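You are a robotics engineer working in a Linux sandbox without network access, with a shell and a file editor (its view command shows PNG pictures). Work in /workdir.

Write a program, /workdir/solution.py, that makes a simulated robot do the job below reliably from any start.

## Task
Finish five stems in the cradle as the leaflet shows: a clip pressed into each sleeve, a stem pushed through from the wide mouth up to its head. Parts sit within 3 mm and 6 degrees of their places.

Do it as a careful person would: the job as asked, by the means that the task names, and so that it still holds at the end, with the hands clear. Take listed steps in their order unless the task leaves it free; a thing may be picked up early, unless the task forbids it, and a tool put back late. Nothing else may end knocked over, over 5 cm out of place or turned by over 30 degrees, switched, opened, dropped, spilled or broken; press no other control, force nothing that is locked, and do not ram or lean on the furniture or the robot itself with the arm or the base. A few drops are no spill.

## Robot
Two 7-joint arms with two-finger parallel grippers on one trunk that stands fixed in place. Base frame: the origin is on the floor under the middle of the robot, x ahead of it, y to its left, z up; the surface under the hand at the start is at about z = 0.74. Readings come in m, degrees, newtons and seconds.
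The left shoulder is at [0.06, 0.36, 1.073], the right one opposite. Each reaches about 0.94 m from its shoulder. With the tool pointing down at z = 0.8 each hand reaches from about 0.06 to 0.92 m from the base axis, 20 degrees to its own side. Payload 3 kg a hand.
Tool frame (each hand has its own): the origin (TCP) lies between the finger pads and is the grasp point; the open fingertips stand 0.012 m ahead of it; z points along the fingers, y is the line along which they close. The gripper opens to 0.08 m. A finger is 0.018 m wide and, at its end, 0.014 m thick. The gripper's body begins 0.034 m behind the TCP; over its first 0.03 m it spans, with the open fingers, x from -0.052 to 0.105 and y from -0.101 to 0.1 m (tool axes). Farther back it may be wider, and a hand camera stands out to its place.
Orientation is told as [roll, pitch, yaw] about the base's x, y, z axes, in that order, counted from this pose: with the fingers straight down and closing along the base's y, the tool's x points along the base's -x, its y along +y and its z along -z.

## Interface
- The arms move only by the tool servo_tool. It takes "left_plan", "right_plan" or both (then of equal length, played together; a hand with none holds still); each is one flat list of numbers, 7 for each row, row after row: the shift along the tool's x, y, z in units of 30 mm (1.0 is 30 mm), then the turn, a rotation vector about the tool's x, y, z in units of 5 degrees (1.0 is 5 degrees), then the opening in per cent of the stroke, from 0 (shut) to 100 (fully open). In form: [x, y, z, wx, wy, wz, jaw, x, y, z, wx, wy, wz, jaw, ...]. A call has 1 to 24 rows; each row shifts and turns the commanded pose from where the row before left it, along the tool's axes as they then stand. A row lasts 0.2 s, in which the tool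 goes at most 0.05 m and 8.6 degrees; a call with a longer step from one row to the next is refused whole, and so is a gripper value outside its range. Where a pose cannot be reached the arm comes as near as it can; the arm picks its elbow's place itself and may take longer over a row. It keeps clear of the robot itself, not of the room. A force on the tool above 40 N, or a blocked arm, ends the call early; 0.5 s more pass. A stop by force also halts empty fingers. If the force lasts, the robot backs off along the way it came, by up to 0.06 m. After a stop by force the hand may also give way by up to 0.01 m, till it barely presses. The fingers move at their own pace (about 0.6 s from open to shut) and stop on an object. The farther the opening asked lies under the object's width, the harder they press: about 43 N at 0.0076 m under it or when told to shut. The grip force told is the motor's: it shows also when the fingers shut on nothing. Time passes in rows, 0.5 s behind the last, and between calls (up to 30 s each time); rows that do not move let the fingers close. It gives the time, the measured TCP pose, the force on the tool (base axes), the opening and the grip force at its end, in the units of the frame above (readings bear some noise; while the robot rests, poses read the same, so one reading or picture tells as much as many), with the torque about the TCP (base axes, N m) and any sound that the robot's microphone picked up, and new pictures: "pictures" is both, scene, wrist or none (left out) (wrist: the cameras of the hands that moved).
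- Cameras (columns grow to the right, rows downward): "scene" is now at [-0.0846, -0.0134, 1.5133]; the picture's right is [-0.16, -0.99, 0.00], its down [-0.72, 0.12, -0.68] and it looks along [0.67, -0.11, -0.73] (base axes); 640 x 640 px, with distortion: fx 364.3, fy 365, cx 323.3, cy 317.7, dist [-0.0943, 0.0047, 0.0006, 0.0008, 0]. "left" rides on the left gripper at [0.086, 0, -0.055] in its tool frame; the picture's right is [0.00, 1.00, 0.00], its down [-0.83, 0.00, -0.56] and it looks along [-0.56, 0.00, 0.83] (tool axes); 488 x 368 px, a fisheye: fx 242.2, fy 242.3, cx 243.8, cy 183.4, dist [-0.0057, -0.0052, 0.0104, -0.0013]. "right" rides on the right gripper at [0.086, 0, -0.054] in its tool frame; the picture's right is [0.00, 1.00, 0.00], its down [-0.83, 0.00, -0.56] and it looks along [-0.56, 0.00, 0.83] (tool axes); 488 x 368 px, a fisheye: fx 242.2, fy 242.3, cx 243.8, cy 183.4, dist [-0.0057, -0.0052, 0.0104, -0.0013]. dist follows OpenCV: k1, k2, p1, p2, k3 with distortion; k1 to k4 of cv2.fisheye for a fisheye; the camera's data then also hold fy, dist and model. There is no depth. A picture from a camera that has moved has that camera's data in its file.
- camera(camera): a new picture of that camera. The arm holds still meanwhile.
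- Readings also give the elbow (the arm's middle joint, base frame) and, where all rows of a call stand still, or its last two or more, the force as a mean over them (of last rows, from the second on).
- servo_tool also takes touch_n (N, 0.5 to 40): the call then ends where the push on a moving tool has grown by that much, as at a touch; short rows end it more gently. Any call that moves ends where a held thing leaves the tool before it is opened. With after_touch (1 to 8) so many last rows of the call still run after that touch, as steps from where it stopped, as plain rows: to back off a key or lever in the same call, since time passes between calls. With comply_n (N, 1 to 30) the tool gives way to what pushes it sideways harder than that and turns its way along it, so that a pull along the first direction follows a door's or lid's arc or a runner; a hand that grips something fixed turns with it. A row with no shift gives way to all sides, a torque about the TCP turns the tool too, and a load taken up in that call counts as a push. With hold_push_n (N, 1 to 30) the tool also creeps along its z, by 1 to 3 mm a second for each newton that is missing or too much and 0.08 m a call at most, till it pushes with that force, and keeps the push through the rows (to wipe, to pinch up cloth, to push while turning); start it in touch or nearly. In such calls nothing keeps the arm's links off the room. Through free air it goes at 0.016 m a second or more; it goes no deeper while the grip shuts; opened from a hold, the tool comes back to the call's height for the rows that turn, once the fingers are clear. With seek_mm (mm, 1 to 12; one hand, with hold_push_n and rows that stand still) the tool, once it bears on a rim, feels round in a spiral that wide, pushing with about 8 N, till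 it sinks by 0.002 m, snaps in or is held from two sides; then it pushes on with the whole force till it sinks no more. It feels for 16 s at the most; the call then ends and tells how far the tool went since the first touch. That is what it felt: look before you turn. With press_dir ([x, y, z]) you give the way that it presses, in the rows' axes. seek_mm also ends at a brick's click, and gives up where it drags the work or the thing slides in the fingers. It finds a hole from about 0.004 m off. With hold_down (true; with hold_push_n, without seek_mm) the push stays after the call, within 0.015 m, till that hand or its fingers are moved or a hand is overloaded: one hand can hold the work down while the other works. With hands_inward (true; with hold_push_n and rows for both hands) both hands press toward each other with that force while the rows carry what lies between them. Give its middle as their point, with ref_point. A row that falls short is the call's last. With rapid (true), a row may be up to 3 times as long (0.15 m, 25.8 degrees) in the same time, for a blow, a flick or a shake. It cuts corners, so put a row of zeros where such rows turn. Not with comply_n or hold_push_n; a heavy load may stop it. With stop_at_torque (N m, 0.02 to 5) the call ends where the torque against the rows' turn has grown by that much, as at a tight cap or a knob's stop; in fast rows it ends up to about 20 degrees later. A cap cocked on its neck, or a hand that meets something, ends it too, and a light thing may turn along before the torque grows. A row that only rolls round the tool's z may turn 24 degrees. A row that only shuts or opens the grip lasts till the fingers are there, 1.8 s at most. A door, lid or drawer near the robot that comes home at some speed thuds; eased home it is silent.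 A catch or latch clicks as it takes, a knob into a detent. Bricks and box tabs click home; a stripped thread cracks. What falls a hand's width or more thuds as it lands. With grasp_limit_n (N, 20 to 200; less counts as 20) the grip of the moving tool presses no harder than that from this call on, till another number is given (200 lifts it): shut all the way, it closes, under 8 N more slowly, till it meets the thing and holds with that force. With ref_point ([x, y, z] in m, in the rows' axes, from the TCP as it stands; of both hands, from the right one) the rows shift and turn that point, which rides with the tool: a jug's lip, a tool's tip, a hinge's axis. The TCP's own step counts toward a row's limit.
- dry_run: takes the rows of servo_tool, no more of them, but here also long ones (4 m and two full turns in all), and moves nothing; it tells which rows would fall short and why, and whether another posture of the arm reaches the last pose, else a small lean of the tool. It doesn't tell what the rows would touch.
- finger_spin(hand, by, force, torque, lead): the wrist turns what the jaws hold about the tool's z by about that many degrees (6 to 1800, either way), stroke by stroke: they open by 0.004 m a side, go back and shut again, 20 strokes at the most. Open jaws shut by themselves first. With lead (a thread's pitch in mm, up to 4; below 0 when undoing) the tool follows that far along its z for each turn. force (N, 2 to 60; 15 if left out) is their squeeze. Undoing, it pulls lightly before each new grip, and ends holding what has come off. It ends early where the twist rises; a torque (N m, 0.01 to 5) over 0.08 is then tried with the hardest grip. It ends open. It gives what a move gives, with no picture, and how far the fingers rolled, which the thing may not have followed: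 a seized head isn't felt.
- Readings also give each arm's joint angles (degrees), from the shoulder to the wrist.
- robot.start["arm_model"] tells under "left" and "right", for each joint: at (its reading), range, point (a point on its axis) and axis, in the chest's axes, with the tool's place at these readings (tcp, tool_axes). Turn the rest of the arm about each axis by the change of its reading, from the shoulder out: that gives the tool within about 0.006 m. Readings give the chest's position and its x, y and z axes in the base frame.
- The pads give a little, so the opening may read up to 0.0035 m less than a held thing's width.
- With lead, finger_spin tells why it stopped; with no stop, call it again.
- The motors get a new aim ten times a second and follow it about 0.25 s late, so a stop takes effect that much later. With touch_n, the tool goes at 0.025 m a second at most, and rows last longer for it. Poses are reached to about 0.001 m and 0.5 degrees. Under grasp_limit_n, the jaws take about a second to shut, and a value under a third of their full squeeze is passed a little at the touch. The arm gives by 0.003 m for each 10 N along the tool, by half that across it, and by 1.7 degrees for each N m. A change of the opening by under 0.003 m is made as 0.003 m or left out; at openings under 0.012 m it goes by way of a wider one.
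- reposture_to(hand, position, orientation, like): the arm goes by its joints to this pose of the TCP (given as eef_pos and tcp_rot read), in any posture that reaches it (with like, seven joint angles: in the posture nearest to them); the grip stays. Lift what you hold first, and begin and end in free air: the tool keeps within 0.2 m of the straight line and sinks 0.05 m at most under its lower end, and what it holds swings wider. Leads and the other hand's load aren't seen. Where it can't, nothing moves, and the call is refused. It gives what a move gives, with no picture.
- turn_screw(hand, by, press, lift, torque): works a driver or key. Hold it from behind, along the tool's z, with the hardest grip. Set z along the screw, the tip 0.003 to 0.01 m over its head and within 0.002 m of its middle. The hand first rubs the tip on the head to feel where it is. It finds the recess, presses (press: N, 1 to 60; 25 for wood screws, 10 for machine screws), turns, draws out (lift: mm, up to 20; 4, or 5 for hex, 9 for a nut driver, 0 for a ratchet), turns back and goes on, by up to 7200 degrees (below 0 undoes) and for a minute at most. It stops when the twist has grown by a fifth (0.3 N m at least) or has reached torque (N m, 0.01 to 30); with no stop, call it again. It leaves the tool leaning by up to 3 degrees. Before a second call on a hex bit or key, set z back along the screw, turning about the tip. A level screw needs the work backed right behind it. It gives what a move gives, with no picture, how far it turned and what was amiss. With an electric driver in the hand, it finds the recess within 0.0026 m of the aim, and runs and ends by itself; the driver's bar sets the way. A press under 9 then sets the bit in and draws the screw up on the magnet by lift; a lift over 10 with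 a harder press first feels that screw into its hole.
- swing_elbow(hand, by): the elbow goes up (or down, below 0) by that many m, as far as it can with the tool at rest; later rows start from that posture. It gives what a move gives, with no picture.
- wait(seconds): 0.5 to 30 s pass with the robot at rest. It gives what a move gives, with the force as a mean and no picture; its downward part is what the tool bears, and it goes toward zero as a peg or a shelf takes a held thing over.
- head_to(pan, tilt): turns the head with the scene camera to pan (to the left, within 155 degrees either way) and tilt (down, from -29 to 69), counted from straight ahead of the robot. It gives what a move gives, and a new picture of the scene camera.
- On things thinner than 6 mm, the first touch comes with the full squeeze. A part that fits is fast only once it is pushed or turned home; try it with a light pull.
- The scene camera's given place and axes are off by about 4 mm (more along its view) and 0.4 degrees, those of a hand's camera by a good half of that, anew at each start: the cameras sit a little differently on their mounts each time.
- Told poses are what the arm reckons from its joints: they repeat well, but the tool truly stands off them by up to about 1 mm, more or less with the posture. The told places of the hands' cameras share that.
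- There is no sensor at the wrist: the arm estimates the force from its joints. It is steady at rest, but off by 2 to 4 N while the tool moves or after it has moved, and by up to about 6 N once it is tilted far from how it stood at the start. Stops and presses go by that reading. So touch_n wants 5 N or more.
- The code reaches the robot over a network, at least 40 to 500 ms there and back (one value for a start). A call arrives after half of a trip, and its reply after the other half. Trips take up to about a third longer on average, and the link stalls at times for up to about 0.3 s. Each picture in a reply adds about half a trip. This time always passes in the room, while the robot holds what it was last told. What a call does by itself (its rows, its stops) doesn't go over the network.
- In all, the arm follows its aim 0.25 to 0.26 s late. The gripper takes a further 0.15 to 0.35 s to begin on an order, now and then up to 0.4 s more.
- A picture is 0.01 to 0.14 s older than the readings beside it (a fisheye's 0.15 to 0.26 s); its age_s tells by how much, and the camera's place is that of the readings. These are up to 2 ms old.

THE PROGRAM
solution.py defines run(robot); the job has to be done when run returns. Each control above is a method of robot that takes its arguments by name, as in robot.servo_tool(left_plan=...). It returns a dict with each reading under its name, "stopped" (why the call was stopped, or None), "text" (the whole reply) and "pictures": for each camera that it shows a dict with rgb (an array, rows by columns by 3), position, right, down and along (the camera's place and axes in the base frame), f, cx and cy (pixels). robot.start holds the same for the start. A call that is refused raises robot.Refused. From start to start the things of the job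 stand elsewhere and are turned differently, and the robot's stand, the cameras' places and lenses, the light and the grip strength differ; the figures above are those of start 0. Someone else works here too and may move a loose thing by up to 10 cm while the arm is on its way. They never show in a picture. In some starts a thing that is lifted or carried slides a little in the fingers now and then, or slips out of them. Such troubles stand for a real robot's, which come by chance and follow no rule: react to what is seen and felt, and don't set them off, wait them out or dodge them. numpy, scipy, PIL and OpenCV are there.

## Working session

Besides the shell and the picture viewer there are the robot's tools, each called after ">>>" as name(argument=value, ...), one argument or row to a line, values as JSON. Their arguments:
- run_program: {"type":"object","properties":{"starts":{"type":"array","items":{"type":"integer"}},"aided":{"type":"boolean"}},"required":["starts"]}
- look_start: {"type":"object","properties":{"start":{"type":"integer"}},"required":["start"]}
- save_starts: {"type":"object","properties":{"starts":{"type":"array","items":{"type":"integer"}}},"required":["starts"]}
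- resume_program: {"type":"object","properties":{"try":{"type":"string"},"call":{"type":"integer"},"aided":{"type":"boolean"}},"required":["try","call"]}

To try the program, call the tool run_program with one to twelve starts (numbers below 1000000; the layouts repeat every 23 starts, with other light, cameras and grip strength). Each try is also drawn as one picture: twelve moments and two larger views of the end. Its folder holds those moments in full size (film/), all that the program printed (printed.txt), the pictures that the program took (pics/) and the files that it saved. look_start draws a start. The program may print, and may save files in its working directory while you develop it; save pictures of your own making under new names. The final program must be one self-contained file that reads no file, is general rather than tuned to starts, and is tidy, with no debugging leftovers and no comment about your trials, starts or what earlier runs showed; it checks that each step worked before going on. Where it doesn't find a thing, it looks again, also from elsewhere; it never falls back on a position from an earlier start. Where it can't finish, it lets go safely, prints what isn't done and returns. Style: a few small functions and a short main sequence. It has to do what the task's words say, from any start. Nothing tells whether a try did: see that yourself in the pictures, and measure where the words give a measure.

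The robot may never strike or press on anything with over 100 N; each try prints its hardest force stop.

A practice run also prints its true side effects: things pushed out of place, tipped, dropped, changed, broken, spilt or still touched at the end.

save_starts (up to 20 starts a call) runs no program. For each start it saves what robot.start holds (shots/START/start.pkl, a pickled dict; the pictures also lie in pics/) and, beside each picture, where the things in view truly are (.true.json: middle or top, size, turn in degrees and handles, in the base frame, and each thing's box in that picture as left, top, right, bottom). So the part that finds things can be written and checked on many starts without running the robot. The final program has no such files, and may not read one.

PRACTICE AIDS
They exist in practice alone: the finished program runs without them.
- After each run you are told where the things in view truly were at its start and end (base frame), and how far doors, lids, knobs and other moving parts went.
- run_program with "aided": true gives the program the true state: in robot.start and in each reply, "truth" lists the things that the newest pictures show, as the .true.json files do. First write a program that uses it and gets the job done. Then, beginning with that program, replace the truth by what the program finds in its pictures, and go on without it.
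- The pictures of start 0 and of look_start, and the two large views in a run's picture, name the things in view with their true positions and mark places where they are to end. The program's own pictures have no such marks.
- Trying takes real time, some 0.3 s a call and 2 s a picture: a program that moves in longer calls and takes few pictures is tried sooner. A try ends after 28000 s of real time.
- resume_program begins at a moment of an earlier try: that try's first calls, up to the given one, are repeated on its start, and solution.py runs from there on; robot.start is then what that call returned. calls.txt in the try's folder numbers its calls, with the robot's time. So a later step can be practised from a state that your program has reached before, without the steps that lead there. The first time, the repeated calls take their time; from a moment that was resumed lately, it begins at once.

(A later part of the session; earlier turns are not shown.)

```bash
cd /workdir; cat src/c_find.py
```

```text
# ---------------------------------------------------------------- finding things

def level(xs, ys, z):
    return np.stack(np.broadcast_arrays(xs[:, None], ys[None, :], z), axis=-1).astype(float)


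def from_above(view, image, places):
    """The image's values at these places, and which of them the camera sees steeply enough."""
    pixels = view.project(places)
    steep = apart(places, view.place) < 1.3 * (view.place[2] - places[..., 2])
    return sample(image, pixels), (sample(view.free, pixels) > 0) & steep


def around(view, z):
    return level(*[np.arange(middle - 240, middle + 240, 2.0) for middle in view.place[:2]], z)


def shifted(image, by):
    return cv2.warpAffine(image, np.float32([[1, 0, -by[1]], [0, 1, -by[0]]]), image.shape[::-1],
                          borderMode=cv2.BORDER_REPLICATE)


def peaks(strength, valid, spacing, least):
    found = np.argwhere((strength == maximum_filter(strength, spacing)) & (strength > least) & valid)
    return sorted(map(tuple, found), key=lambda cell: -strength[cell])


def dark_lines(image, length, flank, step, of_flanks=np.min):
    """For each cell: how much darker than its flanks a line through it is, and its direction."""
    yaws, answers = np.arange(0, 180, step), []
    for yaw in yaws:
        kernel = np.zeros((length + 1, length + 1), np.uint8)
        ends = [(8 * length * (1 + side * heading(yaw)[1::-1])).astype(int).tolist() for side in (1, -1)]
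        cv2.line(kernel, *ends, 255, 1, cv2.LINE_AA, 4)
        line = cv2.filter2D(image, -1, kernel / kernel.sum())
        answers.append(of_flanks([shifted(line, heading(yaw + side) * flank) for side in (90, -90)], axis=0) - line)
    return np.max(answers, axis=0), yaws[np.argmax(answers, axis=0)]


def dark_spots(image, radius):
    """For each cell: how much darker it is than most of a ring round it."""
    ring = np.sort([shifted(image, heading(yaw) * radius) for yaw in np.arange(0, 360, 22.5)], axis=0)
    return ring[2] - image


def darkness(view, z):
    """The picture laid out on a level: places, their light and tint, and which of them the camera sees well."""
    places = around(view, z)
    image, valid = from_above(view, blur(view.unblack, 1.0), places)
    tint = 1.5 * np.maximum(np.abs(from_above(view, blur(view.warmth, 1.0), places)[0] - 0.1) - 0.2, 0)
    return places, image, tint, minimum_filter(valid, 5)


def share_of_views(views, warmth):
    """The cells of the table's map that most views show to be cooler in colour than this."""
    cool, seen = 0, 0
    for view in views:
        image, valid = from_above(view, view.warmth, level(MAP_X, MAP_Y, TABLE + 4))
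        cool, seen = cool + (valid & (image < warmth)), seen + valid
    return cv2.morphologyEx(np.uint8(cool > 0.4 * seen), cv2.MORPH_CLOSE, np.ones((7, 7)))


def spot_cradle(views):
    """The cradle's rough place, from the broad blue strip between its seats and its rest bar."""
    blue = cv2.morphologyEx(share_of_views(views, -0.2), cv2.MORPH_OPEN, np.ones((25, 25)))
    for contour in cv2.findContours(blue, cv2.RETR_EXTERNAL, cv2.CHAIN_APPROX_NONE)[0]:
        (column, row), sides, angle = cv2.minAreaRect(contour)
        if 200 < max(sides) < 260 and 48 < min(sides) < 120:
            strip = Thing('cradle', np.array([MAP_X[0] + row, MAP_Y[0] + column, TABLE]), (45 - angle) % 90 - 45)
            return replace(strip, p=strip.at([0, -np.mean(STRIP), 0]))
    return None


def fit_cradle(view, cradle):
    """Fits the edges of the blue strip; the camera has to be above the strip."""
    for reach in ([10, 12, 3], [2, 2, 1]):
        strip = cradle.at(grid((-116, 116), STRIP, [8]))
        cradle = view.slide(view.warmth, cradle, *view.outline([strip], 3.0), reach)
    return cradle


def block_shift(view, cradle):
    """How far along the seats this picture shows their block to be from where the cradle is thought to stand."""
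    points, normals = view.outline([cradle.at(grid((-113, 113), (-37.6, 38.9), [27]))], 1.0)
    x, y, _ = cradle.local(points).T
    near, across = (abs(x - cradle.local(view.place)[0]) < 80) & (abs(x) < 112), heading(cradle.yaw + 90)
    image = np.abs(view.warmth - 0.1) - 0.7 * view.colour.min(axis=2)
    (shift, _), score = view.align(image, points[near], normals[near], [across, np.outer(np.sign(y[near]), across)], [4, 1])
    return across * shift * (score > 0.15)


def fit_stem(view, stem, reach, sleeve=None):
    """Fits a stem's outline, save what a sleeve hides; the head's edges are taken closer together, so that they count."""
    points, normals = view.outline([stem.at(solid) for solid in SHAPES['stem']], 0.7)
    keep = (stem.local(points)[:, 0] < 27) | (np.arange(len(points)) % 6 == 0)
    if sleeve:
        keep &= np.abs(sleeve.local(points)[:, 0] - 2) > 38
    return view.slide(view.unlike_stem, stem, points[keep], normals[keep], reach)


def paler(view, stem):
    """Whether what was fitted is of a stem's pale yellow, which the wooden rails of the rest are not."""
    red, green, _ = np.median(sample(view.colour, view.project(stem.at(level(np.arange(30, 150, 4), np.array([-12, 0, 12]), 0)))), axis=0).T
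    return (green - red)[1] - (green - red)[::2].min() > 0.14


def fit_tip(view, shaft):
    """The white tip that is hinged to the end of a shaft."""
    hinge, tips = Thing('tip', shaft.at([63, 0, 0]), shaft.yaw), []
    for bend in range(-84, 85, 12):
        solids = [replace(hinge, yaw=hinge.yaw + bend).at(solid) for solid in SHAPES['tip']]
        tip = view.slide(view.warmth - view.colour[..., 2], hinge, *view.outline(solids, 1.0), [12, 0, 8])
        tips.append(replace(tip, yaw=tip.yaw + bend))
    return max(tips, key=score_of)


def find_stems(view, least=0.57):
    """The stems that lie on the table or on their rest; a stem's origin is the back of its head."""
    places = around(view, REST_HEIGHT)
    dim, valid = from_above(view, blur(view.unlike_stem, 1.0), places)
    yellow = np.abs(from_above(view, blur(view.warmth, 1.0), places)[0] - 0.42) < 0.28
    strength, yaws = dark_lines(np.where(valid, dim, np.median(dim)), 70, 4, 2.5)
    stems = []
    for cell in peaks(strength, valid & yellow, 9, 0.35):
        if not any(covers(stem, places[cell]) for stem in stems):
            line = view.fit(Thing('shaft', places[cell], yaws[cell]), [0, 3, 3], view.unlike_stem)
            ways = [Thing('stem', line.at([-105 * side, 0, 0]), line.yaw + 90 - 90 * side) for side in (1, -1)]
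            stem = fit_stem(view, max((fit_stem(view, way, [70, 0, 0]) for way in ways), key=score_of), [3, 2, 1])
            if stem.score > least and view.shows(stem.at(grid((-5, 20, 60), [0], [0]))).all() and paler(view, stem):
                stems.append(stem)
    return stems


def roll_of(view, stem):
    """By how many eighths of a turn a stem is rolled to its left, from where the dark slot in its head shows."""
    facing = round((90 - bearing(stem.local(view.place)[1:])) / 45)
    contrasts = {facing + 2: 0.15}
    for eighths in (facing - 1, facing, facing + 1):
        face = level(np.arange(1, 10), np.array([-3.75, -1, 0, 1, 3.75]), 3.5) @ turn('x', -45 * eighths).T
        dark = sample(view.unlike_stem, view.project(stem.at(face))).mean(axis=0)
        contrasts[eighths] = dark[1:-1].mean() - max(dark[0], dark[-1])
    return max(contrasts, key=contrasts.get) % 4


def fit_sleeve(view, sleeve):
    rough = view.fit(sleeve, [14, 5, 10])
    return max((view.fit(replace(rough, yaw=rough.yaw + flip), [3, 2, 4]) for flip in (0, 180)), key=score_of)


def perched(above, side, sleeve):
    """A sleeve that may lie on something, at the height and dip that best fit a picture from above and one from a side."""
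    def fitted(z, dip):
        seen = above.fit(replace(sleeve, p=above.meet(sleeve.p, z * UP), dip=dip), [8, 2, 4])
        return replace(seen, score=(seen.score + side.fit(seen, [2, 1, 1]).score) / 2)

    flat = fitted(sleeve.p[2], 0)
    if flat.score < 0.62:
        best = max((fitted(z, dip) for z, dip in grid(TABLE + np.arange(8, 57, 4), range(-36, 37, 9))), key=score_of)
        if best.score > flat.score + 0.04:
            return replace(best, kind='sleeve astray')
    return replace(flat, kind='sleeve astray') if on_block(flat) and flat.kind != 'sleeve' else flat


def rolled_over(view, sleeve):
    """The side (1 is its left) at which a picture from above shows a sleeve's pocket sticking out; 0 if it is on top."""
    barrel = np.median(sample(view.unblack, view.project(sleeve.at(grid((-16, -14, -12, 19, 21), range(-5, 6), [5])))))
    light = sample(view.unblack, view.project(sleeve.at(level(np.arange(-1, 6), np.array([-12, -8.3, 8.3, 12]), 5)))).mean(axis=0)
    return (light[[1, 2]] - barrel < 0.3 * (light[[0, 3]] - barrel)) @ [-1, 1]


def read_sleeve(view, sleeve):
    """A sleeve as a picture from straight above shows it: upright, its pocket is a dark hole; else it bulges at one side."""
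    def light(xs, ys, image=view.light, z=7):
        return sample(image, view.project(sleeve.at(level(np.array(xs), np.array(ys), z)))).mean(axis=0)

    across, edge = np.arange(-3.5, 3.6), np.arange(5, 13.1, 0.5)
    hole = light([-7, -6, -5, 12, 13, 14], across) - light(range(-2, 7), across)
    if min(hole[:4].mean(), hole[4:].mean()) > 0.03:
        return sleeve
    own, bulges = np.median(light(range(-20, 26), across, view.unblack)), []
    for side in (1, -1):
        rows = [light(xs, side * edge, view.unblack, 5) for xs in (range(-2, 7), np.r_[-17:-11, 18:24])]
        pocket, barrel = [np.clip((row[-3:].mean() - row) / max(row[-3:].mean() - own, 0.2), -0.2, 1.3).sum() for row in rows]
        bulges.append(pocket - barrel)
    return replace(sleeve, kind='sleeve on its ' + ('left', 'right')[np.argmax(bulges)])


def find_bar(view):
    """The white bar that may lie before the cradle, in a list."""
    places = around(view, TABLE + 4)
    image, valid = from_above(view, view.warmth, places)
    strength, yaws = dark_lines(blur(image, 3.0), 80, 13, 6)
    bars = [view.fit(Thing('bar', places[cell] * [1, 1, 0] + TABLE * UP, yaws[cell]), [24, 6, 4], view.warmth)
            for cell in peaks(strength, valid & (np.abs(image - 0.1) < 0.3), 31, 0.25)]
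    return sorted([bar for bar in bars if bar.score > 0.3], key=score_of)[-1:]


def cover(view, image, clip):
    """The area of a clip's top, weighed by what the image shows there."""
    x, y, z = SHAPES[clip.kind][0].max(axis=0)
    return sample(image, view.project(clip.at(level(np.linspace(-x, x, 25)[1::2], np.linspace(-y, y, 17)[1::2], z)))).mean() * x * y


def fit_clip(view, seen):
    """The shape and pose that best cover the grey patch at which a clip is seen in a close picture."""
    middle, ring = view.project(seen.at(grid(range(-2, 3), range(-2, 3), [2]))), view.project(seen.p + 8.5 * heading(np.arange(0, 360, 10)))
    warmth = np.median(sample(view.warmth, middle))
    tint = np.abs(view.warmth - warmth)
    edges = tint + np.maximum(view.light, np.percentile(sample(view.light, middle), 60) - 0.1)
    fits = [max((view.fit(Thing(kind, seen.p + rise * UP, yaw), [2.5, 2.5, 15], edges) for yaw in range(0, 180, 30)), key=score_of)
            for kind, rise in (('clip face down', 0), ('clip on its side', 1.3), ('clip on its end', 3.3))]
    unlike = blur(tint + view.light / 6, 0.7)
    own, ground = np.percentile(sample(unlike, middle), 60), np.percentile(sample(unlike, ring), 40)
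    grey = np.float32(np.clip((own + ground - 2 * unlike) / max(ground - own, 0.07), -1, 1))
    clip = view.fit(max(fits, key=lambda fit: cover(view, grey, fit)), [0.7, 0.7, 4], edges)
    return clip if abs(warmth - 0.1) < 0.27 else replace(clip, score=0)


def read_clip(view, seen):
    """A clip as a close picture shows it. Its roller shines beyond a dark gap; face up, it has a recess behind that."""
    def light(xs, ys):
        return sample(view.light, view.project(clip.at(level(np.array(xs), np.array(ys), 2)))).mean(axis=1)

    clip, inner, across = fit_clip(view, seen), np.arange(0.5, 2.1, 0.5), np.arange(-1.5, 1.6, 0.5)
    if clip.kind != 'clip face down':
        return clip
    ahead, behind = [light(way * (inner + 2.25), across).mean() - light(way * inner, across).min() for way in (1, -1)]
    clip.yaw = wrap(clip.yaw + 180 * (behind > ahead))
    rim = (light([-5, -4.5, -4], across).mean() + light(range(-3, 1), [-3, 3]).mean()) / 2
    return replace(clip, kind='clip') if rim - light(range(-3, 0), across).mean() > 0.11 else clip


def covers(part, p):
    corners = np.vstack(SHAPES[part.kind])[:, :2]
    return ((corners.min(axis=0) - 5 < part.local(p)[:2]) & (part.local(p)[:2] < corners.max(axis=0) + 5)).all()


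def score_of(thing):
    return thing.score


def cell_of(points):
    return (np.clip(points[..., 0] - MAP_X[0] + 0.5, 0, len(MAP_X) - 1).astype(int),
            np.clip(points[..., 1] - MAP_Y[0] + 0.5, 0, len(MAP_Y) - 1).astype(int))


def paint(heights, corners):
    """Raises a height map to the top of a convex solid."""
    hull = cv2.convexHull(np.int32(cell_of(corners)[::-1]).T.copy())
    mask = cv2.fillConvexPoly(np.zeros(heights.shape, np.uint8), hull, 1)
    heights[mask > 0] = np.maximum(heights[mask > 0], corners[:, 2].max())


class Bench:
    """What is known of the table: the cradle and its stations, the leaflet behind it and the loose things."""

    def __init__(self):
        self.cradle, self.stations, self.things, self.setbacks = None, [], [], []
        self.fixed = np.full((len(MAP_X), len(MAP_Y)), TABLE, np.float32)
        self.leaflet = self.fixed + np.float32(60 + 1.75 * np.maximum(MAP_X - 900, 0))[:, None]
        self.in_the_way = self.fixed.copy()

    def furnish(self, cradle, bars, views):
        """Maps the cradle, the bar, the rest under the stems, and the leaflet."""
        self.cradle, stems = cradle, self.loose('stem')
        self.stations = [Station(Thing('sleeve', cradle.at([k * SEAT_PITCH, 0, SEAT_HEIGHT - TABLE]), cradle.yaw + 90))
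                         for k in (2, 1, 0, -1, -2)]
        for thing, blocks in [(cradle, CRADLE_BLOCKS)] + [(station.seat, SEAT_BLOCKS) for station in self.stations]:
            for xs, ys, top in blocks:
                paint(self.fixed, thing.at(grid(xs, ys, [top])))
        for bar, solid in itertools.product(bars, SHAPES['bar']):
            paint(self.fixed, bar.at(solid))
        if stems:
            middle = Thing('rest', np.median([stem.p for stem in stems], axis=0), np.median([stem.yaw for stem in stems]))
            paint(self.fixed, middle.at(grid((55, 175), (-95, 95), [-3])))
        tall = np.where(self.fixed > TABLE + 12, self.fixed, 0)
        for station, solid in itertools.product(self.stations, SHAPES['sleeve'] + [grid((-10, 18), (-12, 12), [1])]):
            paint(tall, station.seat.at(solid))
        self.in_the_way = maximum_filter(tall, 5)
        pale = share_of_views(views, 0.36) * (maximum_filter(self.fixed, 15) == TABLE)
        pale[MAP_X < cradle.p[0] + 90] = 0
        behind = np.maximum.accumulate(cv2.morphologyEx(pale, cv2.MORPH_OPEN, np.ones((31, 61))), axis=0)
        behind[MAP_X > cradle.p[0] + 200] = 1
        self.leaflet = np.float32(TABLE + 1.75 * np.cumsum(maximum_filter(behind, (9, 21)), axis=0))

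    def seated(self):
        return [part for station in self.stations for part in station.parts()]

    def seat_in(self, view, station):
        """A station's seat, where this picture shows it."""
        return replace(station.seat, p=station.seat.p + block_shift(view, self.cradle))

    def sleeve_in(self, view, station, play):
        """The sleeve that the picture shows lying the right way round between the lips of a seat, if any."""
        seat = self.seat_in(view, station)
        sleeve, reversed_ = [view.fit(replace(seat, yaw=seat.yaw + flip), [6, 5, 6]) for flip in (0, 180)]
        off = np.abs(np.r_[seat.local(sleeve.p)[:2], wrap(sleeve.yaw - seat.yaw)])
        return sleeve if sleeve.score > max(0.4, reversed_.score) and (off < [play, 3, 4]).all() else None

    def floor(self, points):
        return self.fixed[cell_of(points)]

    def on_table(self, points):
        x, y = np.moveaxis(self.cradle.local(points)[..., :2], -1, 0)
        return (self.leaflet[cell_of(points)] == TABLE) & (x > -240) & (y > -420) & (y < 480)

    def open_to(self, view, points):
        """Which points are on the table, and not hidden by the cradle or what is seated in it."""
        rays = [points + (view.place - points) * rise / (view.place[2] - points[..., 2:]) for rise in range(0, 40, 5)]
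        return np.all([self.in_the_way[cell_of(ray)] < ray[..., 2] for ray in rays], axis=0) & self.on_table(points)

    def resting(self, view, kind, p, yaw):
        """The part that is seen in the direction of p, lying on whatever is there."""
        return Thing(kind, view.meet(p, min(self.floor(p) - SHAPES[kind][0][:, 2].min(), SEAT_HEIGHT) * UP), yaw)

    def sleeves(self, view):
        """The loose sleeves that a picture from above shows: the blacker one is, the less its outline has to fit."""
        places, image, tint, valid = darkness(view, BLOCK)
        ground, known, found = np.median(image[valid]), self.seated(), []
        strength, yaws = dark_lines(blur(np.clip((image + tint - ground) * valid, -1.3, -0.5), 1.0), 30, 7, 10, np.mean)

        def new(sleeve):
            return self.on_table(sleeve.p) and not any(covers(other, view.meet(sleeve.p, other.p)) for other in known + found)

        rough = [self.resting(view, 'sleeve', places[cell], yaws[cell]) for cell in peaks(strength, valid, 7, 0.3)]
        for sleeve in sorted([fit_sleeve(view, sleeve) for sleeve in rough if new(sleeve)], key=score_of, reverse=True):
            body = sample(view.unblack, view.project(sleeve.at(grid(range(-30, 31, 3), (-5, 0, 5), [5]))))
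            if new(sleeve) and sleeve.score > max(0.25, 0.85 - (ground - np.percentile(body, 70)) / 2):
                found.append(sleeve)
        return found

    def dark_parts(self, view):
        """The loose sleeves and clips that a picture from above shows."""
        found = self.sleeves(view)
        for z in (TABLE + 5, BLOCK + 2.5):
            places, image, tint, valid = darkness(view, z)
            valid &= self.open_to(view, places) & ((np.abs(self.cradle.local(places)[..., :2]) < [109, 35]).all(axis=-1) | (z < BLOCK))
            if z > BLOCK and valid.any():
                image[~valid] = np.median(image[valid])
            strength = dark_spots(blur(image, 0.7), 5.5) - tint
            for cell in peaks(strength, valid, 7, 0.55):
                clip = replace(self.resting(view, 'clip', places[cell], 0), score=strength[cell] / 2.5)
                if not any(covers(other, clip.p) for other in found):
                    found.append(clip)
        return found

    def stems(self, view, least=0.57):
        """The loose stems that a picture from above shows."""
        return [stem for stem in find_stems(view, least)
                if (np.abs(self.cradle.local(stem.at([100, 0, 0]))[:2] - [0, 75]) > [130, 95]).any()]

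    def loose(self, kind):
        return [thing for thing in self.things if thing.kind.startswith(kind)]

    def doubt(self, part):
        """How often something has been tried in vain where the part lies."""
        return sum(apart(place, part.p) < 15 for place in self.setbacks)

    def in_a_gap(self, part):
        return 'clip' in part.kind and (np.abs(self.cradle.local(part.p)[:2] - [11, 0]) < [101, STRIP[0]]).all()

    def on_uneven_ground(self, sleeve):
        return 'sleeve' in sleeve.kind and np.ptp(self.floor(sleeve.at(grid(range(-34, 35, 4), (-8, 8), [0])))) > 0

    def promise(self, part):
        return part.score + self.on_uneven_ground(part) - 0.4 * self.doubt(part)

    def note(self, sightings):
        """Each sighting takes the place of what was thought to lie there."""
        for new in sorted(sightings, key=score_of):
            middle = new.at(np.vstack(SHAPES[new.kind]).mean(axis=0))
            self.things = [old for old in self.things if old.kind[:4] != new.kind[:4] or not covers(old, middle)] + [new]
        self.things = [thing for thing in self.things if thing.kind != 'clip'
                       or not any(covers(sleeve, thing.p) for sleeve in self.loose('sleeve'))]

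    def heights(self, without=None):
        """The height of everything that a hand could run into."""
        heights = np.maximum(self.fixed, self.leaflet)
        for thing in self.things + self.seated():
            for solid in SHAPES[thing.kind] * (thing is not without):
                paint(heights, thing.at(solid))
        return heights

    def free_spots(self, part):
        """Places on the table with room to set this part down and take it again."""
        spots = grid(np.arange(570, 780, 20), self.cradle.p[1] + np.arange(-120, 390, 20), [TABLE])
        room = distance_transform_edt(self.heights(part) == TABLE)[cell_of(spots)]
        spots, room = spots[room > 22 + SHAPES[part.kind][0].max()], room[room > 22 + SHAPES[part.kind][0].max()]
        effort = apart(spots, [600, 100, 0]) - 4 * np.minimum(room, 60)
        return spots[np.argsort(effort)] - SHAPES[part.kind][0][:, 2].min() * UP
```

```bash
cd /workdir; cat src/d_arms.py src/e_plan.py
```

```text
# ---------------------------------------------------------------- the arms

class Hand:
    """One arm. Rows are relative, so the commanded pose (aim, angles) is kept here."""

    def __init__(self, robot, name):
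        self.robot, self.name = robot, name
        self.side = 1 if name == 'left' else -1
        self.shoulder = 1000 * np.add(robot.start['chest position'], robot.start['arm_model'][name]['point'][0])
        self.snaps = 0
        self.read(robot.start)
        self.sync()
        self.jaw = self.gap
        place, axes = camera_pose(robot.start['pictures'][name])
        self.camera_place, self.camera_axes = self.axes.T @ (place - self.p), axes @ self.axes

    def read(self, reply):
        self.p = np.array(reply[self.name + '_eef_pos']) * 1000
        self.axes = turn('xyz', reply[self.name + '_tcp_rot']) @ FINGERS_DOWN
        self.gap = reply[self.name + '_finger_gap'] * 1000
        self.swivel, self.twist = reply[self.name + '_joint angles'][2::4]
        self.snaps += reply['text'].count('snap') - reply['text'].count('pop')

    def sync(self):
        self.aim, self.angles = self.p, angles_of(self.axes, bearing(self.p - self.shoulder) + self.side * self.twist)

    def reach(self, p, angles):
        """How a pose strains the arm (infinitely, if it is too far or the wrist cannot turn so), and the yaw as the wrist counts it."""
        along = attitude(angles)[..., 2]
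        to_wrist = p - 207 * along - self.shoulder
        span = np.hypot((to_wrist * along).sum(axis=-1), np.linalg.norm(np.cross(to_wrist, along), axis=-1) - 88)
        twist = wrap(self.side * (bearing(to_wrist) - np.asarray(angles)[..., 0]) - 45) + 45
        possible = (span > 330) & (span < 714.5) & (np.abs(twist - 45) < 140)
        return np.where(possible, (np.maximum(span - 706, 0) / 6) ** 2, np.inf), bearing(to_wrist) - self.side * twist

    def rows(self, way, step, swing):
        """Servo rows through a list of (place, angles), from the commanded pose on."""
        rows, p, angles = [], self.aim, self.angles
        for goal, goal_angles in way:
            count = int(np.ceil(max(np.linalg.norm(goal - p) / step, np.linalg.norm(goal_angles - angles) / swing, 1)))
            for next_p, next_angles in zip(np.linspace(p, goal, count + 1)[1:], np.linspace(angles, goal_angles, count + 1)[1:]):
                axes = attitude(angles)
                spin = Rotation.from_matrix(axes.T @ attitude(next_angles)).as_rotvec(degrees=True)
                rows.append(np.r_[axes.T @ (next_p - p) / 30, spin / 5, np.clip(self.jaw / 0.8, 0, 100)])
                p, angles = next_p, next_angles
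        return rows

    def follow(self, way, jaw=None, step=45, swing=8, rest=0, **options):
        """Moves through the poses; False if the move was stopped."""
        self.jaw = self.jaw if jaw is None else jaw
        rows = self.rows(way + way[-1:] * rest, step, swing)
        for first in range(0, len(rows), 24):
            reply = self.robot.servo_tool(**{self.name + '_plan': np.ravel(rows[first:first + 24]).tolist()}, **options)
            self.read(reply)
            if 'left the tool' in reply['text']:
                self.read(self.robot.wait(seconds=1))
            if reply['stopped'] or 'out of reach' in reply['text']:
                self.sync()
                return False
        self.aim, self.angles = way[-1]
        return True

    def go(self, p, angles=None, **options):
        return self.follow([(p, self.angles if angles is None else angles)], **options)

    def rise(self, by, **options):
        return self.go(self.aim + by * UP, **options)

    def grip(self, jaw, **options):
        return self.go(self.aim, jaw=jaw, **options)

    def settle(self, p, within):
        """Moves to p nearby, and corrects the aim till the hand is measured to stand there."""
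        if np.linalg.norm(p - self.p) > 2:
            self.go(p, rest=1)
        for _ in range(4):
            if (np.abs(p - self.p) < within).all() or not self.go(self.aim + 0.7 * (p - self.p), rest=1):
                break

    def lower(self, p):
        """Lowers the hand to p; False if it touched something on the way."""
        self.settle(np.r_[p[:2], self.p[2]], 0.9)
        for height, within in ((p[2] + 9, 1.5), (p[2], 0.4)):
            if not any(self.p[2] < height + 1 or self.rise(height - self.p[2], touch_n=6) for _ in range(2)):
                return self.p[2] < p[2] + 2
            self.settle(np.r_[p[:2], min(height, self.p[2] + 2)], [0.7, 0.7, within])
        return True

    def press(self, snaps):
        """Presses down with a growing force till there are more snaps than this, and eases off without pulling."""
        start, down = self.p, 0.15 * heading(bearing(self.shoulder - self.p)) - UP
        for depth in (5, 3, 3, 3, 3):
            if self.snaps <= snaps:
                self.go(self.aim + depth * down + (start - self.p) * [0.6, 0.6, 0], step=1.7)
        self.go(self.p - 0.5 * UP, step=3, rest=1)
        return self.snaps > snaps

    def wound_up(self):
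        return abs(self.swivel) > 55 and not self.holds()

    def unwind(self):
        """Brings the elbow back on top; the hand has to be in free air."""
        like = [-self.side * bearing(self.p - self.shoulder), 0, 0, 120, 0, 60, self.twist]
        orientation = Rotation.from_matrix(self.axes @ FINGERS_DOWN).as_euler('xyz', degrees=True)
        with contextlib.suppress(self.robot.Refused):
            self.read(self.robot.reposture_to(hand=self.name, position=list(self.p / 1000), orientation=list(orientation), like=like))
        self.sync()

    def let_go(self):
        self.grip(min(self.gap + 13, 80))
        self.rise(20, step=10)

    def holds(self):
        return self.jaw == 0 and self.gap > 3

    def look(self):
        self.go(self.aim, rest=1)
        return View(self.robot.camera(camera=self.name)['pictures'][self.name], self, self.p)


# ---------------------------------------------------------------- planning

def hand_model():
    """Points on the underside of the shut hand, and how far each moves with the opening."""
    across = np.linspace(-1, 1, 15)
    fingers = np.vstack([grid(xs, across * outer, [z]) for xs, outer, z in (
        ((-8.7, 0, 8.7), 14, 12), ((-8.7, 8.7), 14, 4), ((-8.7, 8.7), 15, -6), ((-8.7, 8.7), 28, -20))])
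    body = np.vstack([grid((-21, 0, 21), np.linspace(-100, 100, 23), [-33.5]), grid((-32, 32), across * 100, [-70]),
                      grid((-52, -36), (-16, 0, 16), (-39, -77)), grid((74, 90, 107), (-20, -7, 7, 20), (-46, -79)),
                      grid((-50, 50), (-30, 0, 30), (-105, -200))])
    spread = np.r_[np.resize(across / 2, len(fingers)), np.zeros(len(body))]
    return np.vstack([fingers, body]), np.outer(spread, [0, 1, 0])


HAND_POINTS, HAND_SPREAD = hand_model()


def hand_points(p, angles, opening):
    return p[..., None, :] + (HAND_POINTS + np.multiply.outer(opening, HAND_SPREAD)) @ np.swapaxes(attitude(angles), -1, -2)


def grasp_table(middle, angles, opening, cost, lies=0, square=False, depth=None):
    """Hand poses in a part's frame, with `middle` at a depth between the pads, or else at their lowest edge.

    `lies` is the hand's yaw to the part once the jaws have turned it; a square grasp holds it by its ends.
    """
    if depth is None:
        between = np.array([0, 0, 12]) + np.outer(np.sign(angles[:, 1]), [-8.7, 0, 0])
        middle = middle + np.outer(np.abs(np.sin(np.radians(angles[:, 2]))) * (opening / 2 + 14), UP)
    else:
        between = np.outer(depth, [0, 0, 1])
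    table = np.recarray(len(angles), [('tcp', float, 3), ('angles', float, 3), ('opening', float), ('cost', float),
                                      ('lies', float), ('square', bool)])
    table.tcp = middle - np.einsum('nij,nj->ni', attitude(angles), between)
    table.angles, table.opening, table.cost, table.lies, table.square = angles, opening, cost, lies, square
    return table


def patch_shift(lean, depth):
    """A leaning pad touches a part in a triangle: how far behind that its lowest corner is."""
    return np.sign(lean) * np.minimum(0.67 * depth / np.tan(np.radians(2 * np.abs(lean) + 1e-6)), 2 + depth / 2.2)


def sleeve_grasps():
    """By the ends, or across the barrel; an askew sleeve turns between the jaws."""
    leans = (0, 15, 25, 35, 45, -15)
    yaw, lean, x, z = grid((90, -90), leans, (0, -3, 3), (-3, 1.5)).T
    middle = heading(yaw) * patch_shift(lean, 8 - z)[:, None] + np.c_[x, 0 * x, z]
    ends = grasp_table(middle, np.c_[yaw, lean, 0 * yaw], 80.0, abs(lean - 27) / 20 + abs(x) / 2 + (z + 3) / 3,
                       yaw, (lean > 20) & (x == 0))
    lies, askew, lean, x = grid((0, 180), range(-45, 46, 15), leans, (-23, 28)).T
    middle = heading(lies + askew) * patch_shift(lean, 7)[:, None] + np.c_[x, 0 * x, 0 * x - 4.5]
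    sides = grasp_table(middle, np.c_[lies + askew, lean, 0 * lean], 28 + 0.7 * abs(askew),
                        2 + abs(askew) / 15 + abs(lean - 20) / 20, lies)
    return np.concatenate([ends, sides]).view(np.recarray)


def clip_grasps(kind):
    """Besides the square grasps: askew ones, ones by an edge, and ones in which a finger sweeps the clip along."""
    length, width, height = 2 * SHAPES[kind][0].max(axis=0)
    yaw, lean, roll, aside, sweep = grid(np.arange(-180, 180, 7.5), (0, 10, 20, 25, 30, 35, 45, -15), (0, -4, 4),
                                         range(-2, 3), (0, -3, 3, -16, 16, -28, 28)).T
    lies = np.round(yaw / 90) * 90
    square = (abs(yaw) == 90) & (lean >= 20) & (roll == 0) & (aside == 0) & (sweep == 0)
    opening = abs(heading(yaw)) @ [width, length, 0] + 7 + 2 * np.maximum(abs(sweep) - 1, 0)
    depth = height - np.where(square, 2.9, 1.0)
    patch = (depth - abs(roll) * (opening + 28) / 115) / np.sin(np.radians(2 * abs(lean) + 1)) * 2
    overhang = np.maximum(np.where(abs(lies) == 90, width, length) - patch, 0)
    cost = (((yaw - lies) / 20) ** 2 + abs(yaw - lies) * overhang / 20 + abs(sweep) / 8 + abs(aside) / 2 + abs(roll) / 2
            + abs(lean - 22) / 30)
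    shift = patch_shift(lean, depth) + aside * np.where(lean == 0, 4.2, 2)
    middle = heading(yaw) * shift[:, None] + heading(yaw + 90) * sweep[:, None] + np.outer(height / 2 - depth, UP)
    return grasp_table(middle, np.c_[yaw, lean, roll], opening, cost, lies, square)[(roll == 0) | (abs(sweep) < 4)]


def presses():
    """Poses of the shut hand in which its lowest point is at the origin."""
    yaw, lean, roll, along = grid(range(-180, 180, 15), (0, 10, 20, 30, 40, 50, -15), range(-16, 17, 8), (-1, 0, 1)).T
    middle = heading(yaw + 90) * (14 * np.sign(roll) + 10 * along)[:, None]
    cost = abs(roll) / 6 + abs(along) + abs(lean) / 20
    return grasp_table(middle, np.c_[yaw, lean, roll], 0.0, cost)[(roll == 0) | (along == 0)]


def rakes():
    """Poses of the open hand with one fingertip edgewise at the origin, and the other one or two seats aside."""
    yaw, lean, roll, seats = grid((90, -90), (0, 15, 30, 45, -15), (0, -5, 5), (-2, -1, 1, 2)).T
    table = grasp_table(np.zeros(3), np.c_[yaw, lean, roll], abs(seats) * SEAT_PITCH - 14, abs(lean) / 15 + abs(roll) / 2, depth=12 + 0 * yaw)
    aside = attitude(table.angles)[..., 1] * seats[:, None] * SEAT_PITCH / 2
    table.tcp += aside + attitude(table.angles)[..., 0] * 8.7 * np.sign(lean)[:, None]
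    return table[aside[:, 2] > -0.1]


def tip_grasps(kind, lean, shift):
    """A clip that is taken by its ends at one lean and let go at the other falls on its next face."""
    yaw = np.array([90.0] if 'side' in kind else [90.0, -90.0])
    middle = heading(yaw) * shift + (0.6 + SHAPES[kind][0][:, 2].min()) * UP
    return grasp_table(middle, np.c_[yaw, 0 * yaw + lean, 0 * yaw], 19.0, 0, yaw)


def roll_grasps(side):
    """A sleeve that is taken by its ends at one lean and let go at the other rolls on, its pocket rising from this side."""
    yaw, middle = grid((90, -90), (22.5, 12.5)).T
    table = grasp_table(np.zeros(3), np.c_[yaw, middle + 22.5 * side * np.sign(yaw), 0 * yaw], 80.0, 0, yaw, depth=7.8 + 0 * yaw)
    table.tcp += attitude(table.angles) @ [3, 0, 0]
    return table


def head_grasps(rolled):
    """Grasps of a stem's head. Rolled towards the robot, the arm reaches farther."""
    lean, roll, depth = grid((-26, -20, -14, -7, 0), range(0, -19, -2), (6.5, 8, 9.5)).T
    cost = abs(roll) / 8 + abs(lean + 17) / 20 + abs(depth - 7) / 3
    return grasp_table(np.array([1.5, 0, 0]), np.c_[0 * lean, lean, roll * rolled], 17.0, cost, depth=depth)


def carrying_grasps():
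    """Upright grasps of a stem, by choice of its head."""
    along, yaw, depth = grid((6, 45, 65, 85, 105, 125, 145), (0, 180), (9.5, 11)).T
    cost = (along > 6) * (2.5 + abs(along - 85) / 30) + yaw / 90 + (depth - 9.5)
    return grasp_table(np.outer(along, [1, 0, 0]), np.c_[yaw, 0 * yaw, 0 * yaw], np.where(along > 6, 12.0, 18.0), cost, depth=depth)


def combs():
    """Poses of the open hand astride a stem's shaft, just behind the tip's hinge."""
    yaw, lean = grid((0, 180), range(-20, 41, 10)).T
    return grasp_table(np.array([180, 0, 0]), np.c_[yaw, lean, 0 * yaw], 26.0, abs(lean) / 20, depth=5 + 0 * yaw)


def pushes():
    """Poses of the shut hand in which a fingertip's corner stands behind a stem's head, beside the cord."""
    yaw, lean = grid((90, 100, 110), (25, 35, 40, 45, 50)).T
    table = grasp_table(np.array([0, 1.5, 0]), np.c_[yaw, lean, 0 * yaw], 0.0, abs(lean - 40) / 15 + (yaw - 90) / 20, depth=12 + 0 * yaw)
    table.tcp -= attitude(table.angles) @ [8.7, -14, 0]
    return table


def nudges():
    """Poses of the half open hand in which the lowest corner of a pad is at the origin and faces along x."""
    yaw, lean, roll = grid((90, -90), (25, 35), range(-20, 21, 5)).T
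    table = grasp_table(3 * heading(yaw), np.c_[yaw, lean, roll], 26.0, abs(roll) / 5, depth=12 + 0 * yaw)
    table.tcp += attitude(table.angles) @ [8.7, 0, 0] - attitude(table.angles)[..., 1] * 13 * np.sign(yaw)[:, None]
    return table


GRASPS = {kind: clip_grasps(kind) if 'clip' in kind else sleeve_grasps() for kind in SHAPES if kind[:4] in ('clip', 'slee')}
PRESSES, RAKES, PUSHES, COMBS, NUDGES = presses(), rakes(), pushes(), combs(), nudges()
STEM_CARRIES, STEM_GRASPS, STEM_HOLDS = carrying_grasps(), head_grasps(False), head_grasps(True)


def pose_on(part, grasp):
    return part.at(grasp.tcp), grasp.angles + [part.yaw, 0, 0]


@dataclass(eq=False)
class Move:
    """A way to bring a part to a goal: the hand, its grasp, and its poses at both ends."""
    cost: float
    hand: Hand
    grasp: np.record
    part: Thing
    goal: Thing
    start: tuple
    end: tuple
    slides: bool = False

    def carried(self, point):
        """Where a point on the part's x axis is now, if the part has not slid since the jaws centred it."""
        in_tool = (self.part.at(point) - self.start[0]) @ attitude(self.start[1]) * [1, 0, 1]
        return self.hand.p + self.hand.axes @ in_tool


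def cost_of(move):
    return move.cost


class Room:
    """The free space above the table. After failures, doubt makes the choice among grasps vary."""

    def __init__(self, heights, doubt=0):
        self.doubt = doubt
        margins = (1, 2, 4, 7, 12)
        grown = [maximum_filter(heights, 2 * margin + 1) for margin in margins]
        self.maps = [tops + (margin - 1) / 2 * (tops > TABLE + 20) for tops, margin in zip(grown, margins)]

    def leeway(self, points):
        """How many of the five ever wider margins round each set of points are free."""
        cells = cell_of(points)
        return sum((heights[cells] < points[..., 2]).all(axis=-1) for heights in self.maps)

    def cost(self, hand, p, angles, opening):
        """What the hand risks in each of the poses: infinite if it is blocked or out of reach."""
        cost = hand.reach(p, angles)[0]
        near = np.flatnonzero(cost < np.inf)
        for some in np.array_split(near, len(near) // 1000 + 1) * (len(near) > 0):
            leeway = self.leeway(hand_points(p[some], angles[some], np.broadcast_to(opening, len(p))[some]))
            cost[some] += np.array([np.inf, 6, 3, 1.2, 0.4, 0])[leeway]
        return cost

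    def cheapest(self, hands, part, *stages):
        """The best move of a part. Each stage is a table of grasps and the place where the hand takes them up."""
        moves = []
        for hand in hands:
            cost = stages[0][0].cost + self.doubt * np.random.random(len(stages[0][0]))
            for grasps, place in stages:
                left = np.isfinite(cost)
                if left.any():
                    cost[left] += self.cost(hand, *pose_on(place, grasps[left]), grasps.opening[left])
            best = cost.argmin()
            start, end = [pose_on(place, grasps[best]) for grasps, place in (stages[0], stages[-1])]
            moves.append(Move(cost[best], hand, stages[0][0][best], part, stages[-1][1], start, end))
        return min(moves, key=cost_of)

    def straight(self, hands, part, goals):
        """The best move that finishes with a part: to a goal, the first ones rather, or else over on its next face."""
        if part.kind == 'sleeve astray':
            return Move(np.inf, hands[0], None, part, part, None, None)
        if part.kind.startswith('sleeve on'):
            side = 1 if part.kind.endswith('left') else -1
            move = self.cheapest(hands, part, (roll_grasps(side), part), (roll_grasps(-side), part))
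            return replace(move, goal=replace(part, kind='sleeve'))
        if part.kind not in ('sleeve', 'clip'):
            move = self.cheapest(hands, part, (tip_grasps(part.kind, -22, -7), part), (tip_grasps(part.kind, 47, 6), part))
            return replace(move, goal=replace(part, kind='clip on its side', yaw=move.end[1][0] - 90))
        square, shut = [GRASPS[part.kind][GRASPS[part.kind].square] for _ in range(2)]
        shut.opening = 0
        moves = [self.cheapest(hands, part, (square, part), (shut, replace(goal, p=goal.p + 5 * UP))) for goal in goals]
        moves = [replace(move, goal=goal, end=pose_on(goal, move.grasp)) for move, goal in zip(moves, goals)]
        return min(moves, key=lambda move: move.cost + goals.index(move.goal))

    def aside(self, hands, part, goals, spots):
        """The best move to a free spot from which the part can go straight on."""
        grasps = GRASPS[part.kind]
        pick = self.cheapest(hands[:1], part, (grasps[(grasps.opening < 80) | (abs(part.dip) < 10)], part))
        moves = []
        for spot, yaw in itertools.product(spots if pick.cost < np.inf else [], range(0, 360, 30)):
            p, angles = pose_on(Thing(part.kind, spot, yaw + pick.grasp.lies - pick.grasp.angles[0]), pick.grasp)
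            risk = self.cost(pick.hand, p[None], angles[None], pick.grasp.opening)[0]
            if risk < 2:
                goal = Thing(part.kind.removesuffix(' astray'), spot, yaw)
                onward = min(self.straight(hands, goal, goals).cost, 6)
                moves.append(replace(pick, cost=pick.cost + risk + onward, goal=goal, end=(p, angles)))
        return min(moves, key=cost_of, default=replace(pick, cost=np.inf))

    def drag(self, hands, part):
        """The best way to slide a clip under a fingertip to where it can be gripped."""
        top, plain = SHAPES[part.kind][0][:, 2].max() * UP, GRASPS[part.kind][GRASPS[part.kind].cost < 1.5]
        moves = []
        for length, way in grid((20, 35, 50, 75, 100), range(0, 360, 15)):
            path = part.p + np.outer(np.linspace(0, length, 13), heading(way))
            floor = self.maps[1][cell_of(path)]
            goal = replace(part, p=np.r_[path[-1, :2], floor[-1]] + top)
            if floor[2:].max() < part.p[2] and goal.p[0] > min(part.p[0], FRONT):
                onward = self.cheapest(hands, goal, (plain, goal)).cost + length / 30 + (part.p[2] - goal.p[2]) / 4
                if onward < min([9] + [move.cost for move in moves]):
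                    move = self.cheapest(hands, part, *[(PRESSES, replace(part, p=p + top)) for p in path[::4]])
                    moves.append(replace(move, cost=move.cost / 2 + onward, goal=goal, slides=True))
        return moves

    def rake(self, hands, part, cradle):
        """A fingertip's stroke for a clip that lies between two seats: towards the middle of their gap, or else out along it."""
        x, y, z = cradle.local(part.p) + SHAPES[part.kind][0][:, 2].max() * UP
        off = max(x % SEAT_PITCH - SEAT_PITCH / 2, x - 111)
        if abs(off) > 2 and abs(y) < 22:
            start, stroke = np.array([x - off + np.clip(off, -2.5, 2.5), np.clip(y, -12, 12), z]), [-np.clip(off, -5, 5), 0, 0]
        else:
            start, stroke = np.array([x - off, y, z]), [0, (52 if y > -20 else -52) - y, 0]
        ends = [replace(cradle, p=cradle.at(p)) for p in (start, start + stroke)]
        move = self.cheapest(hands, part, *[(RAKES, end) for end in ends])
        return replace(move, goal=replace(part, p=part.p + ends[1].p - ends[0].p), slides=True)
```

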